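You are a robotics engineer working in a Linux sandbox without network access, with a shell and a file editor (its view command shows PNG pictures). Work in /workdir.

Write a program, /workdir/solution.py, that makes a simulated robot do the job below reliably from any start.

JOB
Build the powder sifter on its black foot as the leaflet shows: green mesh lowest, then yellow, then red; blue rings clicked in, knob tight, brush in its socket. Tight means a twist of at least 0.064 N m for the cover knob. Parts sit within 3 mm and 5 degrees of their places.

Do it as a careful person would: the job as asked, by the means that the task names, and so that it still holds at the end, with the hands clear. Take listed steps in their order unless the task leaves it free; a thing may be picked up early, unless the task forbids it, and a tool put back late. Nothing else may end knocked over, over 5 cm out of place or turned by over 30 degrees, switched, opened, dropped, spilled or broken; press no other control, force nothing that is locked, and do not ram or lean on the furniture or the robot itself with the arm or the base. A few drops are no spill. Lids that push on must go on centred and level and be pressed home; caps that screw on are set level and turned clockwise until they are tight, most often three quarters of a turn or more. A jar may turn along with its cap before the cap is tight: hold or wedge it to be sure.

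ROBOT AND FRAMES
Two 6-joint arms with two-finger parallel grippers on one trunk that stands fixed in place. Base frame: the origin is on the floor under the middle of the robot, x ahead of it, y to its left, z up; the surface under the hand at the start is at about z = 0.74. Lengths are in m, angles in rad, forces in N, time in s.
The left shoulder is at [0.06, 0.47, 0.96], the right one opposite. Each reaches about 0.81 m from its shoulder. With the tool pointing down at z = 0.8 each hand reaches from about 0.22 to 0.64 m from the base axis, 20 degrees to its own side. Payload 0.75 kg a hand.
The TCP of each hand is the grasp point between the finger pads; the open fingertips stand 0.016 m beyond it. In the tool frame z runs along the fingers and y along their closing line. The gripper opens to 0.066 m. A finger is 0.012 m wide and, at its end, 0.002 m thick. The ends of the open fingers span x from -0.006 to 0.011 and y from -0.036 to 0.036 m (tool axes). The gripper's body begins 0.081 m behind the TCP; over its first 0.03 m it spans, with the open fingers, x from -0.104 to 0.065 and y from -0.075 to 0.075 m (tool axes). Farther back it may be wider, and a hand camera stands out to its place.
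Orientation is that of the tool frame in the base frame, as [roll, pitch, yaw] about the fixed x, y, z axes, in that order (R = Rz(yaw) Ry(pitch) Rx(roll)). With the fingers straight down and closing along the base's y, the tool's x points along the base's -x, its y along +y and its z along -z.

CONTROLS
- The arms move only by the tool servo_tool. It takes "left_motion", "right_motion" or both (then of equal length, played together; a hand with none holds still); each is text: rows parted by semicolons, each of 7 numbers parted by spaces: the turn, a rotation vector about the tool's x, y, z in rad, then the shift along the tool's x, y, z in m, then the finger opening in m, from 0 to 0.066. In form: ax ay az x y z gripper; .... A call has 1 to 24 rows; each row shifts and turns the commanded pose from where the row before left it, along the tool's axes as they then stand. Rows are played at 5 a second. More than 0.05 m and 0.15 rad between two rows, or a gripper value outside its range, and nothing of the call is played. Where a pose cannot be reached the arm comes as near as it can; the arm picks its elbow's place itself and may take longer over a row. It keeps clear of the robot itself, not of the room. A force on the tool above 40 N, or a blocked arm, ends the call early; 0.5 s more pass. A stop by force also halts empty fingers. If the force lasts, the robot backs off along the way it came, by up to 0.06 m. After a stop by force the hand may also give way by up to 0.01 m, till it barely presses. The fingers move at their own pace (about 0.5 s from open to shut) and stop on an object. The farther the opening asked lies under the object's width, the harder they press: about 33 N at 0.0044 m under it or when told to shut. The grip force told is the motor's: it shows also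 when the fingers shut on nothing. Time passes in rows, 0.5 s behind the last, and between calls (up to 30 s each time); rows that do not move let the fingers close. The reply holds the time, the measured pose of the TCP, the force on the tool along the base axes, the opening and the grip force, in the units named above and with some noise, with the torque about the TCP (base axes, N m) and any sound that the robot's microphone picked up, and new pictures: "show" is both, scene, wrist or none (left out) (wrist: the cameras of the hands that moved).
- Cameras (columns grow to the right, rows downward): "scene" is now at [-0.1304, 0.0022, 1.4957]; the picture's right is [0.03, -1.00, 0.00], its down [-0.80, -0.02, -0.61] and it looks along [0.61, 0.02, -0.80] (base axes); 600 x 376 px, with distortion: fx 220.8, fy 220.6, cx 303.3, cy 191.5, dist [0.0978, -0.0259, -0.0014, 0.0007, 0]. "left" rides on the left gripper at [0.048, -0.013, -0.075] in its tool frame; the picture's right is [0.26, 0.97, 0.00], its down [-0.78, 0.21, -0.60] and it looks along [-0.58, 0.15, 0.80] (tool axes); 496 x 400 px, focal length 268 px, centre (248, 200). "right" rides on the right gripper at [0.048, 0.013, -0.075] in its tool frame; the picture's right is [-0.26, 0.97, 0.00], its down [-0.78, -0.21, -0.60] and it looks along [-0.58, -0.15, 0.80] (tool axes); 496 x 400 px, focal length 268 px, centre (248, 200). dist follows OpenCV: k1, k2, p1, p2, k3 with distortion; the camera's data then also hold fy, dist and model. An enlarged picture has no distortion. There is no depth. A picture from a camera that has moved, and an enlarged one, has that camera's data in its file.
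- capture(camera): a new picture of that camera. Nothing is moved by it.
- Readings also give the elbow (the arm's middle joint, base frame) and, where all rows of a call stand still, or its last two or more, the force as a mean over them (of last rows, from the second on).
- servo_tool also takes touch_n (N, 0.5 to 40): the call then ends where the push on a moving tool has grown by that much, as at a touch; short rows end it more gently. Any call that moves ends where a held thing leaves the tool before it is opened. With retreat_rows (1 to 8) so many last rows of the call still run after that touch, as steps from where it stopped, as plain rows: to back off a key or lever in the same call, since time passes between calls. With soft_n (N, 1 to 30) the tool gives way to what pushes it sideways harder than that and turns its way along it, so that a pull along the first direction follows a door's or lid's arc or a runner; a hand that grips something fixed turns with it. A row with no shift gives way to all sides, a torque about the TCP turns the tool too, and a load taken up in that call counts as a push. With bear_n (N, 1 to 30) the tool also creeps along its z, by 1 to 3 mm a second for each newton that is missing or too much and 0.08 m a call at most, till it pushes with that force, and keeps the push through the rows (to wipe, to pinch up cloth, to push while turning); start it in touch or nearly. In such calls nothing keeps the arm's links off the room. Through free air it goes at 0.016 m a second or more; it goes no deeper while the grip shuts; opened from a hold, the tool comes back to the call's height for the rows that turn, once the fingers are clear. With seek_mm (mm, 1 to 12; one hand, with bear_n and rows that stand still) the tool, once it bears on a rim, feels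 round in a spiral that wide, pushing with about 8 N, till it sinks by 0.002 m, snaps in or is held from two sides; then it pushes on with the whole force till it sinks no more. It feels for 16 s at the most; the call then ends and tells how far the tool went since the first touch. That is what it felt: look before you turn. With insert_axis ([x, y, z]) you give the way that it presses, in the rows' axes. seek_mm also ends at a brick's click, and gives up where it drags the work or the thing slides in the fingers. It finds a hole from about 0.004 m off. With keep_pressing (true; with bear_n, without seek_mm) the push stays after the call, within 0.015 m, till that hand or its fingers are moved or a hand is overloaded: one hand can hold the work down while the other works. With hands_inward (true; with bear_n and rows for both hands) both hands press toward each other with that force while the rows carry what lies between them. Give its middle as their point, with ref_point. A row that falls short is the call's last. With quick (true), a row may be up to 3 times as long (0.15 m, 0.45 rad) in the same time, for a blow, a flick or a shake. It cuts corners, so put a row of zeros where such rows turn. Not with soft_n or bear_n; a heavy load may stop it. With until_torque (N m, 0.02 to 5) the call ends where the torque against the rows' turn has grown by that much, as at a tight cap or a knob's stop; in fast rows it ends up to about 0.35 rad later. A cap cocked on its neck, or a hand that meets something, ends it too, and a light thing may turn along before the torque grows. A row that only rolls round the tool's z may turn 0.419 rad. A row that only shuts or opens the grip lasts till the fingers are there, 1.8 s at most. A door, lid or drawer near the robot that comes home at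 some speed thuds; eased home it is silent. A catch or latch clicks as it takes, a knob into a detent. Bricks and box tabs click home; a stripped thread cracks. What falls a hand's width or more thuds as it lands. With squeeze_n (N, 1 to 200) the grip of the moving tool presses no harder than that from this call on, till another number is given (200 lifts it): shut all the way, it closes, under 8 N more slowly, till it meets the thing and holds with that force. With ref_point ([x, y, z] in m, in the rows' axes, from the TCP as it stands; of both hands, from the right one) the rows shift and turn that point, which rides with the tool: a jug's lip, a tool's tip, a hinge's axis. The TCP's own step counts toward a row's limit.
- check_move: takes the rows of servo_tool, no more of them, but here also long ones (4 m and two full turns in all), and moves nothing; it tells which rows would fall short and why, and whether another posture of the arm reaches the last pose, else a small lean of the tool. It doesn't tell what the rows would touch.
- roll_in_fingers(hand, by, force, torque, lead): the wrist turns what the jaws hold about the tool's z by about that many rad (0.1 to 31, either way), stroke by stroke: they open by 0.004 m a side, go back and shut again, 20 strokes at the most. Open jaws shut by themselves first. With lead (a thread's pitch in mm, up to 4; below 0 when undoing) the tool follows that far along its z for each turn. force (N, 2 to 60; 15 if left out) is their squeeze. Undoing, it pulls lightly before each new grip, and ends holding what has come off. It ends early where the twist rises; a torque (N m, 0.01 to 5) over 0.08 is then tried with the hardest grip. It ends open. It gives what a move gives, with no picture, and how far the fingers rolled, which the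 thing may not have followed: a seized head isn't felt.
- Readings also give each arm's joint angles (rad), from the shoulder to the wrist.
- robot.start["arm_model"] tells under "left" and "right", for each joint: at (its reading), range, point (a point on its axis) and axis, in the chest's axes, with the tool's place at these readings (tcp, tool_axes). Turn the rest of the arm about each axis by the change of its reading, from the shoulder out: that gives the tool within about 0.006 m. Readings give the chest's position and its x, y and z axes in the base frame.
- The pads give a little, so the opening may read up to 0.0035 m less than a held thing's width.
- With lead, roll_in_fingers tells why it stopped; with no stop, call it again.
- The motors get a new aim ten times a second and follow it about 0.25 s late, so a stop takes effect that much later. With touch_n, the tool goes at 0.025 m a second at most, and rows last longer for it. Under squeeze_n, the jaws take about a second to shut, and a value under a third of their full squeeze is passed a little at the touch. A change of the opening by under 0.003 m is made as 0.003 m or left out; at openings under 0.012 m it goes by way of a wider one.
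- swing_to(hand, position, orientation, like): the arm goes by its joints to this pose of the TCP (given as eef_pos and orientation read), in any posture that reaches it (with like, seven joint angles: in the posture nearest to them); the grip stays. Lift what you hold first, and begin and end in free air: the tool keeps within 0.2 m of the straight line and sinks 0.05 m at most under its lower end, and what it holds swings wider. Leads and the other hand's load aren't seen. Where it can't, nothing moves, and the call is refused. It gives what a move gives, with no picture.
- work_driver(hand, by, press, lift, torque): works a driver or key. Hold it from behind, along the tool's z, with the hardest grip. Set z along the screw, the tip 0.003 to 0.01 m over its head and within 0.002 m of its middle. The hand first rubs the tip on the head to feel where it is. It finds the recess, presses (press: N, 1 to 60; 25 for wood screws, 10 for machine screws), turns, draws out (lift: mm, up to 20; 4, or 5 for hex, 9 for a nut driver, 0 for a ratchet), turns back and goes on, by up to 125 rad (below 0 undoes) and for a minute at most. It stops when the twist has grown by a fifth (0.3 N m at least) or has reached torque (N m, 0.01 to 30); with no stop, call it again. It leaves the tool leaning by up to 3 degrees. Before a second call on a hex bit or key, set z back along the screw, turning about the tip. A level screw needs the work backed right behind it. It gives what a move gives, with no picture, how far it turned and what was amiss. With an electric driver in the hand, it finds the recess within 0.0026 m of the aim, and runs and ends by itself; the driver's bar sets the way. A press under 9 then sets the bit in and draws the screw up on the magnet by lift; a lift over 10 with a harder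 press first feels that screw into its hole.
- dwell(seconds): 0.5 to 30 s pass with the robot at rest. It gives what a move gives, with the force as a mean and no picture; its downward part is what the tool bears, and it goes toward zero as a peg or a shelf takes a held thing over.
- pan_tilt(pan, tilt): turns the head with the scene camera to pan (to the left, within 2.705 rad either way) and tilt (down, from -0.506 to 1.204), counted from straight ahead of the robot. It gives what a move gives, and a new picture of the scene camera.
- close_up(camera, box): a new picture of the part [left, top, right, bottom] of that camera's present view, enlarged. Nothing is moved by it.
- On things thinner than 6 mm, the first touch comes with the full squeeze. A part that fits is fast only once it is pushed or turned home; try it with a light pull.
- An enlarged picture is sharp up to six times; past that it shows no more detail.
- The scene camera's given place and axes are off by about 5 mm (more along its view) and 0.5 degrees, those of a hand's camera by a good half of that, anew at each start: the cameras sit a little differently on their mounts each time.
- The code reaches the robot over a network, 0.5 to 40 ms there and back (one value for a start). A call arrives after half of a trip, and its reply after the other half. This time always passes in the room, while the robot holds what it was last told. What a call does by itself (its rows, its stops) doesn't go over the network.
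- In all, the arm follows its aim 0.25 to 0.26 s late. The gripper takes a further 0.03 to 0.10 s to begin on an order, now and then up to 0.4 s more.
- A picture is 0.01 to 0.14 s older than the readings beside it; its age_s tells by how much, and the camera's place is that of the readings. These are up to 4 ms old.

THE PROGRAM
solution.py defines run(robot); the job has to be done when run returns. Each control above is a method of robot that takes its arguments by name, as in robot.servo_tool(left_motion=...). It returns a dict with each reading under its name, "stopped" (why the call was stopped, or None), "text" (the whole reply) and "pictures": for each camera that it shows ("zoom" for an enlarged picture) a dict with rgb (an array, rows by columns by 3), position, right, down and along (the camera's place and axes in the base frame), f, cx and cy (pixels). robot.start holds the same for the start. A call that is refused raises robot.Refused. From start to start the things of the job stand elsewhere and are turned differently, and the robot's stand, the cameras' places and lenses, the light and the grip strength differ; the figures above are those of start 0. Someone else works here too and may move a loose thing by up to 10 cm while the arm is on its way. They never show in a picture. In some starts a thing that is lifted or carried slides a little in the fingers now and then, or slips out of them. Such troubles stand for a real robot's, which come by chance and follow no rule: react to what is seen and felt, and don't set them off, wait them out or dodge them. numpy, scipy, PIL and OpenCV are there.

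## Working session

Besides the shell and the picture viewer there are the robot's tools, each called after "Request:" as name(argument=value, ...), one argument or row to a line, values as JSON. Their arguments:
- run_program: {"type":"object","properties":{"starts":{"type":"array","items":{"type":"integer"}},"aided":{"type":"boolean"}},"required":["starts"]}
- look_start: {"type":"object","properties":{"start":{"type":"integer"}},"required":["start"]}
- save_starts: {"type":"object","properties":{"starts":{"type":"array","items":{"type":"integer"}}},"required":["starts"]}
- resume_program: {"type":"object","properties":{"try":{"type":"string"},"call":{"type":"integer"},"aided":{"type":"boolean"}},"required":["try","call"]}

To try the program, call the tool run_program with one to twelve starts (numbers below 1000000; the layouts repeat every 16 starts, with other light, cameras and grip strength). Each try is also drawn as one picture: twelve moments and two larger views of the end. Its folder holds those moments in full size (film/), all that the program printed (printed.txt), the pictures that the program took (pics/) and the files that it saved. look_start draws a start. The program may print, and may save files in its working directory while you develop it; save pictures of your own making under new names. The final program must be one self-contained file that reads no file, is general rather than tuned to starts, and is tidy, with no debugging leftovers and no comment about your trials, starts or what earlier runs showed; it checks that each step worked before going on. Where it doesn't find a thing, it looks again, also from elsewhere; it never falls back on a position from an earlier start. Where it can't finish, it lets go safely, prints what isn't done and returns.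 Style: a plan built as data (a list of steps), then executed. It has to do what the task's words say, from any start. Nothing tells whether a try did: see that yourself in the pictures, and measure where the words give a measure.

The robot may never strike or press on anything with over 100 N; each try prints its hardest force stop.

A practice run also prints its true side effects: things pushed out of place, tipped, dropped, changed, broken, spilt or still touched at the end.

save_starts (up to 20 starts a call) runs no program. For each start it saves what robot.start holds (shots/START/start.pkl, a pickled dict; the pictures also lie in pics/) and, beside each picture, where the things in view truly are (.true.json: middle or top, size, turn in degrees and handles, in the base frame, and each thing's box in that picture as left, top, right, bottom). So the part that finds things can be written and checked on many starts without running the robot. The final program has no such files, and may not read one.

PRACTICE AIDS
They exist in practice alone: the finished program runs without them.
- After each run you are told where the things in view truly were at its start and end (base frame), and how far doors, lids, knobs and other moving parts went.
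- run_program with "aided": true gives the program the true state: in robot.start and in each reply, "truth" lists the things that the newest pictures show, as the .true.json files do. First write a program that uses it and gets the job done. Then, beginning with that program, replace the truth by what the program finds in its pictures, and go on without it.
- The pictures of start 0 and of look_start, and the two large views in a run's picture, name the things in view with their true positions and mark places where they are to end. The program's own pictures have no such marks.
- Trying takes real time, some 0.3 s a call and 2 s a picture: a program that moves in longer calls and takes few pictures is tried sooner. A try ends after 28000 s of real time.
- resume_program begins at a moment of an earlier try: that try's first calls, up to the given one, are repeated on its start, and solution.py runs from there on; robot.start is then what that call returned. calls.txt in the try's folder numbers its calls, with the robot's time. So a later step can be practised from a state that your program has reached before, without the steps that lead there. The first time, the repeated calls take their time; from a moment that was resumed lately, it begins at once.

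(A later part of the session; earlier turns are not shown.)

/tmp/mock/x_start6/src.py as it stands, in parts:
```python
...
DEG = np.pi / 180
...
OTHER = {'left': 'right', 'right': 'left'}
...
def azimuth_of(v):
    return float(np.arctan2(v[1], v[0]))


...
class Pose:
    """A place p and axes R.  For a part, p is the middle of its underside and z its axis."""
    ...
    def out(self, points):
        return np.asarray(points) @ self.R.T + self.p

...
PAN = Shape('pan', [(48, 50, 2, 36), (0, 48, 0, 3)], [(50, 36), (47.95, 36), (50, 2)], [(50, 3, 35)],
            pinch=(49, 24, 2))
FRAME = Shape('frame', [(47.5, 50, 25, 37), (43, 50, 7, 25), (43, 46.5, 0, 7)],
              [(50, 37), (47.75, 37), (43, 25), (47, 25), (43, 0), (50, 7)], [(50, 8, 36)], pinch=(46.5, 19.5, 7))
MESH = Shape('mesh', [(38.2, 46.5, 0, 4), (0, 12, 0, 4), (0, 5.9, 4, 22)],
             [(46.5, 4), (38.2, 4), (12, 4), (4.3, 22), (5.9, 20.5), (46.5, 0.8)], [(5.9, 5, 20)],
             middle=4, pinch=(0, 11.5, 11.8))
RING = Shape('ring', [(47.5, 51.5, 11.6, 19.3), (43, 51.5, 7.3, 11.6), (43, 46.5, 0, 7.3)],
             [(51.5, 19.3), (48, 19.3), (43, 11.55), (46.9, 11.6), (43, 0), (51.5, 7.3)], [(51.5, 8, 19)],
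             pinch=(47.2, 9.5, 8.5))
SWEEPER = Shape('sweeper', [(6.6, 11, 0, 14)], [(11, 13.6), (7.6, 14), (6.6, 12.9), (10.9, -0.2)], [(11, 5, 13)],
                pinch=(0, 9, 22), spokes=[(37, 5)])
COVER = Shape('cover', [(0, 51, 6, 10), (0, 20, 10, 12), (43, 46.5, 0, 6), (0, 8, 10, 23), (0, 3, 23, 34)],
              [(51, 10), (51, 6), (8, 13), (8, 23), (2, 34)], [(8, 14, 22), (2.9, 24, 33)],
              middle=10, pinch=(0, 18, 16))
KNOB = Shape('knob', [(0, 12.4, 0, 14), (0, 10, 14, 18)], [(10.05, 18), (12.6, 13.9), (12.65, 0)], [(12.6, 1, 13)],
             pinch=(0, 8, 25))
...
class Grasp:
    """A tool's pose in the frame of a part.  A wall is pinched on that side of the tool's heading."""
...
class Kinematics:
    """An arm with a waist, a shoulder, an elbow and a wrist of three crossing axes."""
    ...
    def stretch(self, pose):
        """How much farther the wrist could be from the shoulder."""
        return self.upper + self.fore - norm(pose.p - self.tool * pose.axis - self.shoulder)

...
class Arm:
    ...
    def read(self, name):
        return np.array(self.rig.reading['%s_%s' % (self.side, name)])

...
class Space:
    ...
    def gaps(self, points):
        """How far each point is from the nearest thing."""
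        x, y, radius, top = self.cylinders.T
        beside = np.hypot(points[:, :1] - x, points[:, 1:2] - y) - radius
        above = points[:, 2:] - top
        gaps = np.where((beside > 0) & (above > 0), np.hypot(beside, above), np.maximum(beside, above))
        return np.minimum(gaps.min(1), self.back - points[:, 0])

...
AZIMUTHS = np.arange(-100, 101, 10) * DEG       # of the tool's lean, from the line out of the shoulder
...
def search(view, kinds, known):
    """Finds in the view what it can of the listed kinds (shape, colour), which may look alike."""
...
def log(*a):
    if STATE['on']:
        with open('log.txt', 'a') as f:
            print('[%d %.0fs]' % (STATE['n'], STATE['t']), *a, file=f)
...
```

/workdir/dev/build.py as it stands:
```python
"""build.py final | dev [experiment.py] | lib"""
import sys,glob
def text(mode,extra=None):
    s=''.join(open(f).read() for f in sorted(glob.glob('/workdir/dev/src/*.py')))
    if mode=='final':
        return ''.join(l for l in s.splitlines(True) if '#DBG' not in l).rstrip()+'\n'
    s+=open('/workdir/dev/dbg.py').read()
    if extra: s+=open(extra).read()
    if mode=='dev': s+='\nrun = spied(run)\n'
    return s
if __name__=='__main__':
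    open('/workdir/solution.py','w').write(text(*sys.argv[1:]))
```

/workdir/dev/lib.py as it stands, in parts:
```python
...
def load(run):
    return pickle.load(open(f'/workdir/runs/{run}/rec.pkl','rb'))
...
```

View /workdir/pics/m.png

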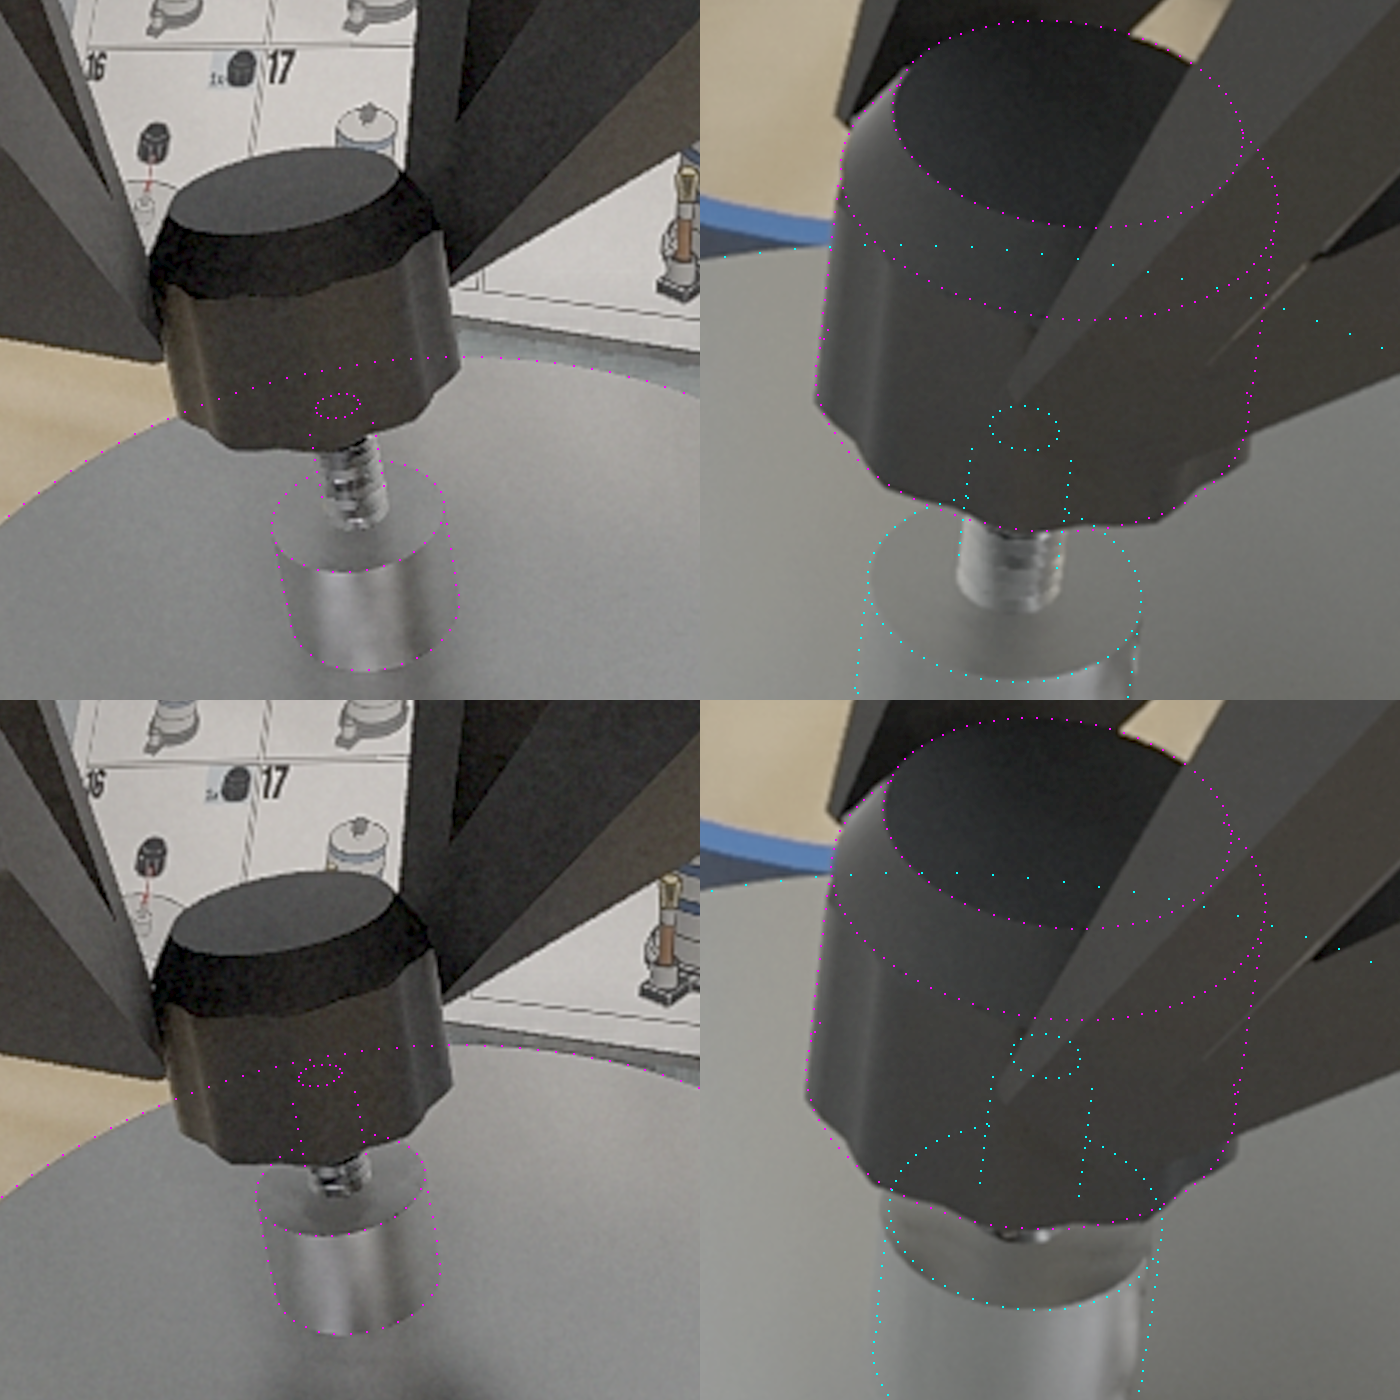

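```bash
cd /workdir/dev; ls ../runs | tr '\n' ' '; cat > t22.py <<'E'
import sys,pickle,numpy as np,re
np.set_printoptions(precision=1,suppress=True,linewidth=220)
run=sys.argv[1]
R=pickle.load(open(f'/workdir/runs/{run}/rec.pkl','rb'))
steps={}
for l in open(f'/workdir/runs/{run}/log.txt'):
    m=re.match(r'\[(\d+) .*?\] +(STEP.*|SETBACK.*|press \d+|gap|SEATED|STROKE \d+|stroke|width)',l)
    if m: steps.setdefault(int(m.group(1)),[]).append(m.group(2))
foot=None; last={}; ev=[]
for n,(name,k,r) in enumerate(R['calls']):
    pass
prev=0
for v in R['views']:
    T=v['truth']
    if not T: continue
    for c in range(prev,v['call']): 
        ev+=steps.get(c,[])
    prev=v['call']
    for o in T:
        if 'foot' in o['name'] and foot is None: foot=np.array(o['centre'])
    if foot is None: continue
    F=np.array([float(x) for x in sys.argv[2].split(',')])
    ch=[]
    for o in T:
        c=np.array(o['centre'])
        if np.hypot(*(c[:2]-F))<0.012 and not any(w in o['name'] for w in ('sweep','foot','mesh','board','ring')):
            d=(c[:2]-F)*1e3
            key=o['name']
            if key not in last or abs(last[key]-np.append(d,c[2]*1e3)).max()>0.9:
                last[key]=np.append(d,c[2]*1e3); ch.append('%s %s'%(key[-14:],last[key]))
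    if ch:
        print(v['call'],'/'.join(ev[-4:]),'::',' | '.join(ch)); ev=[]
print(foot)
E
ls ../runs | grep 017; python - <<'E'
import pickle
R=pickle.load(open('/workdir/runs/017_start6/rec.pkl','rb'))
for o in R['views'][-1]['truth'] or []: print(o)
E
```

```text
001_start0 003_start0 004_start0 005_start0 006_start0 007_start0 007_start10 007_start5 007_start8 008_start0 008_start5 008_start6 009_start0 009_start1 009_start6 009_start9 010_start1 010_start6 011_start1 011_start6 012_start10 012_start6 013_start10 014_start10 014_start6 015_start6 016_start0 016_start1 016_start2 016_start3 016_start4 016_start5 017_start0 017_start2 017_start6 017_start8 018_start8 019_start114 019_start131 019_start134 019_start136 019_start17 019_start37 019_start56 019_start73 019_start90 019_start96 017_start0
017_start2
017_start6
017_start8
```

```bash
cd /workdir/dev; cat > t23.py <<'E'
import sys,re,numpy as np,pickle
np.set_printoptions(precision=1,suppress=True,linewidth=220)
for run in sys.argv[1:]:
    R=pickle.load(open(f'/workdir/runs/{run}/rec.pkl','rb'))
    L=open(f'/workdir/runs/{run}/log.txt').read().split('\n')
    print('==',run,[l for l in L if 'VARIANT' in l or '] stroke' in l])
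    rows=[];last=None;c0=None
    for l in L:
        m=re.search(r'fit#(\d+) v(\d+) knob',l)
        if m: last=R['fits'][int(m.group(1))]
        if 'VARIANT' in l or 'STROKE' in l:
            T=R['views'][last['view']]['truth']
            k=[o for o in T if 'knob' in o['name']]
            if not k: continue
            t=np.array(k[0]['centre'][:2])*1e3; s=last['pose'][0][:2]*1e3
            if c0 is None: c0=(t,s)
            h=re.search(r'height (\S+) twist (\S+)',l)
            rows.append('%s/%s%s'%(t-c0[0],s-c0[1],' %s %s'%h.groups() if h else ''))
    print(' '.join(rows[:5]),'...\n',' '.join(rows[5::4]),'\n',' '.join(rows[-5:]))
E
python t23.py 019_start17 019_start37 019_start56 019_start90 019_start96 019_start114 019_start131 019_start134
```

```text
== 019_start17 ['[131 138s] stroke right 13 lean 42', '[191 182s] VARIANT 0 15']
[0. 0.]/[0. 0.] [-1. -1.]/[-0.  -1.4] 5.79 0.147 [-1. -1.]/[-0.1 -1.1] 5.60 0.076 [-1. -1.]/[-1.4 -1.5] 5.65 0.087 [-2.  0.]/[-1.9 -1.3] 5.30 0.090 ...
 [-2. -1.]/[-1.4 -1.2] 5.22 0.060 [-2. -1.]/[-1.7 -1.5] 4.76 0.087 [-1. -1.]/[-0.8 -0.7] 4.01 0.128 [-2. -1.]/[-1.5 -1.5] 3.30 0.066 [-2. -1.]/[-1.4 -1.5] 2.79 0.108 [-2. -1.]/[-1.1 -1.4] 2.28 0.098 
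 [-2. -1.]/[-1.7 -1.4] 2.80 0.088 [-2. -1.]/[-2.3 -1.4] 2.72 0.140 [-3. -1.]/[-2.3 -1.7] 2.51 0.077 [-2. -1.]/[-1.1 -1.4] 2.28 0.098 [-2.  0.]/[-1.3 -0.7] 2.19 0.085
== 019_start37 ['[157 182s] stroke right 17 lean 30', '[232 238s] VARIANT 4 15']
[0. 0.]/[0. 0.] [1. 0.]/[0.7 0.2] 5.49 0.100 [1. 0.]/[ 0.6 -0.1] 5.23 0.112 [2. 0.]/[2.3 0.8] 4.89 0.082 [1. 0.]/[1.3 0.5] 4.56 0.088 ...
 [1. 0.]/[0.7 0. ] 4.37 0.133 [2. 0.]/[1.6 0. ] 3.17 0.101 [3. 0.]/[2.7 0.1] 1.78 0.127 [ 3. -1.]/[ 2.9 -0.3] 0.70 0.060 [ 2. -1.]/[ 1.9 -0.3] -0.06 0.160 
 [ 2. -1.]/[ 2.  -0.3] 0.05 0.168 [2. 0.]/[ 2.4 -0.2] -0.15 0.200 [ 2. -1.]/[ 1.9 -0.3] -0.06 0.160 [ 2. -1.]/[ 1.4 -0.3] -0.02 0.121 [ 1. -1.]/[ 1.6 -0.5] -0.07 0.138
== 019_start56 ['[162 182s] stroke right 9 lean 42', '[207 216s] VARIANT 12 15']
[0. 0.]/[0. 0.] [2. 0.]/[ 2.  -0.1] 5.88 0.120 [2. 0.]/[2.1 0.4] 5.68 0.127 [ 0. -2.]/[-0.1 -1.6] 5.64 0.106 [ 1. -2.]/[ 1.3 -1.1] 5.39 0.147 ...
 [ 2. -1.]/[ 2.3 -0.3] 5.28 0.128 [3. 1.]/[3.7 1.9] 4.80 0.082 [1. 0.]/[1.5 0.4] 4.26 0.124 [1. 0.]/[1.5 0.7] 3.75 0.098 [ 0. -1.]/[-0.3 -0.1] 3.23 0.113 [3. 0.]/[2.7 1.2] 2.75 0.158 
 [2. 0.]/[1.6 1. ] 3.12 0.118 [ 2. -1.]/[1.7 0.5] 2.99 0.137 [3. 1.]/[2.7 1.7] 2.85 0.084 [3. 0.]/[2.7 1.2] 2.75 0.158 [3. 0.]/[2.7 1.4] 2.52 0.100
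== 019_start90 ['[127 140s] stroke left 15 lean 33', '[196 192s] VARIANT 8 33']
[0. 0.]/[0. 0.] [0. 0.]/[0.3 0.5] 5.67 0.137 [1. 0.]/[0.8 0.1] 5.46 0.127 [ 1. -1.]/[ 0.5 -0.7] 5.07 0.143 [1. 0.]/[ 1. -0.] 4.95 0.105 ...
 [1. 0.]/[ 0.7 -0.4] 4.56 0.147 [ 1. -1.]/[ 1.2 -1.3] 3.54 0.124 [ 1. -1.]/[ 0.8 -0.4] 2.44 0.153 [ 2. -1.]/[ 1.3 -1. ] 1.32 0.083 [ 2. -1.]/[ 1.3 -0.5] 0.25 0.085 [ 1. -1.]/[ 1.  -1.5] 0.00 0.219 
 [ 1. -1.]/[ 1.  -1.5] 0.01 0.182 [ 2. -1.]/[ 1.4 -1.8] -0.02 0.171 [ 1. -2.]/[ 1.2 -1.7] 0.04 0.164 [ 1. -1.]/[ 1.  -1.5] 0.00 0.219 [ 2. -1.]/[ 1.9 -1.7] 0.02 0.192
== 019_start96 ['[144 150s] stroke right 17 lean 30', '[219 207s] VARIANT 4 33']
[0. 0.]/[0. 0.] [0. 0.]/[0.5 0.2] 5.63 0.156 [0. 0.]/[1. 1.] 5.41 0.098 [0. 0.]/[0.6 0.3] 5.02 0.155 [-1.  0.]/[-0.1 -0.1] 4.59 0.157 ...
 [0. 0.]/[0.2 0.5] 4.40 0.104 [-1.  0.]/[0.  0.6] 3.23 0.137 [1. 0.]/[1.5 0.7] 1.96 0.104 [0. 1.]/[1.1 1.5] 0.78 0.088 [0. 2.]/[0.3 1.9] 0.04 0.241 
 [-1.  1.]/[0.2 1.1] 0.11 0.115 [0. 2.]/[0.4 1.7] 0.09 0.417 [0. 2.]/[0.3 1.9] 0.04 0.241 [0. 2.]/[0.7 2.3] -0.02 0.372 [0. 2.]/[0.8 2.1] -0.09 0.264
== 019_start114 ['[143 159s] stroke right 13 lean 42', '[203 206s] VARIANT 15 25']
[0. 0.]/[0. 0.] [ 0. -1.]/[ 1.  -1.6] 5.55 0.123 [-1. -1.]/[ 0.1 -2.3] 5.32 0.121 [ 0. -2.]/[ 0.8 -2.7] 5.12 0.124 [ 0. -1.]/[ 0.7 -1.7] 4.81 0.185 ...
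 [-2. -2.]/[-1.4 -2.7] 4.56 0.085 [-1.  0.]/[-0.1 -1.6] 3.62 0.155 [1. 0.]/[ 1.6 -0.4] 2.62 0.112 [ 1. -1.]/[ 1.7 -2.1] 1.84 0.144 [ 1. -1.]/[ 1.9 -1.5] 0.82 0.165 [ 1. -1.]/[ 1.2 -2.1] -0.09 0.333 
 [ 0. -1.]/[ 1.1 -1.9] 0.55 0.106 [1. 0.]/[ 1.2 -0.4] 0.37 0.144 [ 0. -1.]/[ 1.  -1.4] 0.09 0.114 [ 1. -1.]/[ 1.2 -2.1] -0.09 0.333 [ 0. -1.]/[ 0.8 -1.4] -0.26 0.352
== 019_start131 ['[151 160s] stroke right 13 lean 39', '[211 206s] VARIANT 8 15']
[0. 0.]/[0. 0.] [ 1. -2.]/[ 0.8 -1. ] 5.71 0.183 [ 0. -2.]/[ 0.3 -1.4] 5.45 0.133 [ 0. -2.]/[-0.5 -1.7] 5.30 0.132 [-1. -2.]/[-1.2 -1.3] 5.11 0.115 ...
 [-1. -1.]/[-0.6 -0.4] 4.75 0.102 [-1. -2.]/[-1.  -1.6] 3.86 0.105 [-1. -2.]/[-1.6 -1.8] 2.98 0.134 [-2. -2.]/[-2.1 -0.8] 2.18 0.093 [-2. -1.]/[-2.  -0.4] 1.24 0.214 [-3. -1.]/[-3.  -0.7] 0.34 0.083 
 [-2. -2.]/[-2.5 -0.9] 0.99 0.072 [-2. -1.]/[-2.4 -0.5] 0.77 0.103 [-3. -1.]/[-2.6 -1.1] 0.51 0.122 [-3. -1.]/[-3.  -0.7] 0.34 0.083 [-3.  0.]/[-2.8  0.3] 0.11 0.163
== 019_start134 ['[135 143s] stroke right 17 lean 30', '[210 198s] VARIANT 8 15']
[0. 0.]/[0. 0.] [0. 0.]/[ 0.3 -0.3] 5.66 0.098 [0. 0.]/[-0.2  0.1] 5.35 0.151 [0. 1.]/[0.4 0.5] 5.04 0.108 [0. 0.]/[-0.1 -0.3] 4.74 0.063 ...
 [0. 1.]/[0.5 0.6] 4.45 0.081 [-1.  1.]/[-0.7  0. ] 3.24 0.019 [-1.  1.]/[-1.2  0.4] 2.02 0.049 [-2.  0.]/[-1.8 -0.2] 0.71 0.035 [-1.  1.]/[-0.5  1. ] -0.06 0.224 
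 [-2.  0.]/[-1.8  0.2] 0.05 0.061 [-1.  1.]/[-0.9  1.1] -0.00 0.157 [-1.  1.]/[-0.5  1. ] -0.06 0.224 [-3.  0.]/[-2.2 -0.3] -0.03 0.192 [-2.  0.]/[-1.9 -0.7] -0.05 0.162
```

```bash
cd /workdir/dev; cat > t24.py <<'E'
from lib import *
import re,glob
st=pickle.load(open('/workdir/shots/0/start.pkl','rb'))
M={s:Kinematics(st['arm_model'][s],np.array(st['chest position'])) for s in OTHER}
for d in sorted(glob.glob('/workdir/runs/01[789]_*')):
    run=d.split('/')[-1]; R=load(run); out=[]
    step=None; gaps={}
    for l in open(d+'/log.txt'):
        m=re.match(r'\[(\d+) .*?\] +(STEP (.*)|gap)',l)
        if m and m.group(3): step=(len(gaps),m.group(3)); gaps[step]=[]
        elif m and step: gaps[step].append(int(m.group(1)))
    for step,g in gaps.items():
        if len(g)<3: continue
        first=[r for r in R['arm'] if r['call']<=g[0]][-1]; side=first['side']
        rs=[r for r in R['arm'] if g[0]<r['call']<=g[min(len(g)-1,5)] and r['side']==side]
        s0=M[side].stretch(Pose(*first['aim'])); s1=min(M[side].stretch(Pose(*r['aim'])) for r in rs)
        out.append('%s%s %.0f>%.0f q%.2f'%(step[1].split()[-1][:3],side[0].upper(),s0*1e3,s1*1e3,max(r['q'][1] for r in rs)))
    print(run,' | '.join(out))
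E
python t24.py; cat > t25.py <<'E'
from lib import *
st=pickle.load(open('/workdir/shots/0/start.pkl','rb'))
class A: pass
for X,Y in ((.59,-.01),(.54,-.01),(.54,-.06),(.54,.04)):
  for side in OTHER:
    m=Kinematics(st['arm_model'][side],np.array(st['chest position']))
    row=[]
    for shape,z in ((PAN,.766),(FRAME,.795),(MESH,.82),(FRAME,.879),(MESH,.904),(RING,.909),(SWEEPER,.908),(COVER,.922),(KNOB,.945)):
        best=max(m.stretch(Pose([X,Y,z+.015])*Grasp(shape,azimuth_of(np.array([X,Y,0])-m.shoulder)+a,46*DEG,s).tool) for a in AZIMUTHS for s in (-1,1))
        row.append('%s %.0f'%(shape.name,best*1e3))
    print(X,Y,side,row)
E
python t25.py
```

```text
017_start0 panR 127>133 q0.68 | fraR 40>48 q0.83 | mesR 76>74 q0.70 | rinR 37>52 q0.79 | sweR 71>77 q0.66 | fraR 129>132 q0.50 | mesR 65>64 q0.65 | rinR 32>48 q0.71 | sweR 57>67 q0.64 | fraL 20>15 q0.95 | mesR 41>52 q0.61 | rinR 36>53 q0.61 | sweL 15>25 q0.83 | covL 14>17 q0.89
017_start2 panL 36>38 q0.99 | fraR 34>37 q0.94 | mesR 40>37 q0.90 | rinR 30>38 q0.90 | sweR 38>35 q0.89 | fraL 47>53 q0.84 | mesR 47>48 q0.78 | rinR 35>36 q0.82 | sweL 54>55 q0.78 | fraL 28>36 q0.80
017_start6 panL 33>30 q0.99 | fraR 32>47 q0.87 | mesR 39>45 q0.83 | rinR 39>53 q0.80 | sweR 38>49 q0.81 | fraL 41>47 q0.80 | mesR 57>64 q0.69 | rinR 36>48 q0.73 | sweL 43>50 q0.76 | fraL 30>37 q0.77 | mesR 45>53 q0.65 | rinR 36>53 q0.66 | sweL 29>5 q0.92 | covL 45>54 q0.64 | knoR 57>65 q0.55 | bruL 70>79 q0.76
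017_start8 panL 41>30 q1.08 | fraR 35>46 q0.93 | mesR 39>44 q0.92 | rinR 38>46 q0.90 | sweR 38>45 q0.90 | fraL 29>32 q0.94 | mesR 44>41 q0.82 | rinR 34>49 q0.81 | sweL 33>33 q0.90 | fraL 22>30 q0.87 | mesR 39>47 q0.74 | rinR 39>53 q0.72 | sweL 22>6 q0.97 | covL 14>20 q0.86 | knoR 29>39 q0.72 | bruL 63>70 q0.83
018_start8 
019_start114 panL 36>40 q0.99 | covL 48>43 q0.93 | knoR 37>31 q0.94 | bruL 80>87 q0.74
019_start131 panL 34>45 q0.96 | covL 44>47 q0.91 | knoR 40>36 q0.92 | bruL 73>84 q0.69
019_start134 panL 33>23 q1.03 | covL 28>34 q0.92 | knoR 34>46 q0.82 | bruL 105>108 q0.65
019_start136 panL 40>36 q1.05 | covL 34>34 q1.01 | knoR 34>38 q0.93
019_start17 panL 39>31 q1.03 | covL 47>38 q0.95 | knoR 33>35 q0.93 | bruL 79>69 q0.77
019_start37 panR 111>119 q0.76 | covR 117>112 q0.67 | knoR 31>38 q0.85 | bruL 36>38 q0.93
019_start56 panL 39>34 q1.06 | covL 35>31 q1.03 | knoR 34>44 q0.92 | bruL 46>43 q0.88
019_start73 panL 28>2 q1.23
019_start90 panL 33>46 q0.92 | covL 83>87 q0.79 | knoR 37>40 q0.93 | bruL 113>116 q0.62
019_start96 panR 127>134 q0.68 | covL 36>30 q1.02 | knoR 32>31 q0.88 | bruL 40>50 q0.85
0.59 -0.01 left ['pan 43', 'frame 39', 'mesh 40', 'frame 29', 'mesh 28', 'ring 30', 'sweeper 28', 'cover 23', 'knob 19']
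0.59 -0.01 right ['pan 56', 'frame 52', 'mesh 53', 'frame 42', 'mesh 41', 'ring 43', 'sweeper 41', 'cover 35', 'knob 32']
0.54 -0.01 left ['pan 79', 'frame 75', 'mesh 76', 'frame 65', 'mesh 64', 'ring 65', 'sweeper 63', 'cover 58', 'knob 54']
0.54 -0.01 right ['pan 93', 'frame 89', 'mesh 90', 'frame 78', 'mesh 77', 'ring 79', 'sweeper 77', 'cover 71', 'knob 67']
0.54 -0.06 left ['pan 43', 'frame 39', 'mesh 40', 'frame 29', 'mesh 28', 'ring 30', 'sweeper 28', 'cover 23', 'knob 19']
0.54 -0.06 right ['pan 127', 'frame 122', 'mesh 124', 'frame 111', 'mesh 110', 'ring 111', 'sweeper 110', 'cover 103', 'knob 99']
0.54 0.04 left ['pan 114', 'frame 109', 'mesh 111', 'frame 98', 'mesh 97', 'ring 98', 'sweeper 97', 'cover 91', 'knob 87']
0.54 0.04 right ['pan 58', 'frame 53', 'mesh 55', 'frame 44', 'mesh 43', 'ring 44', 'sweeper 42', 'cover 37', 'knob 33']
```

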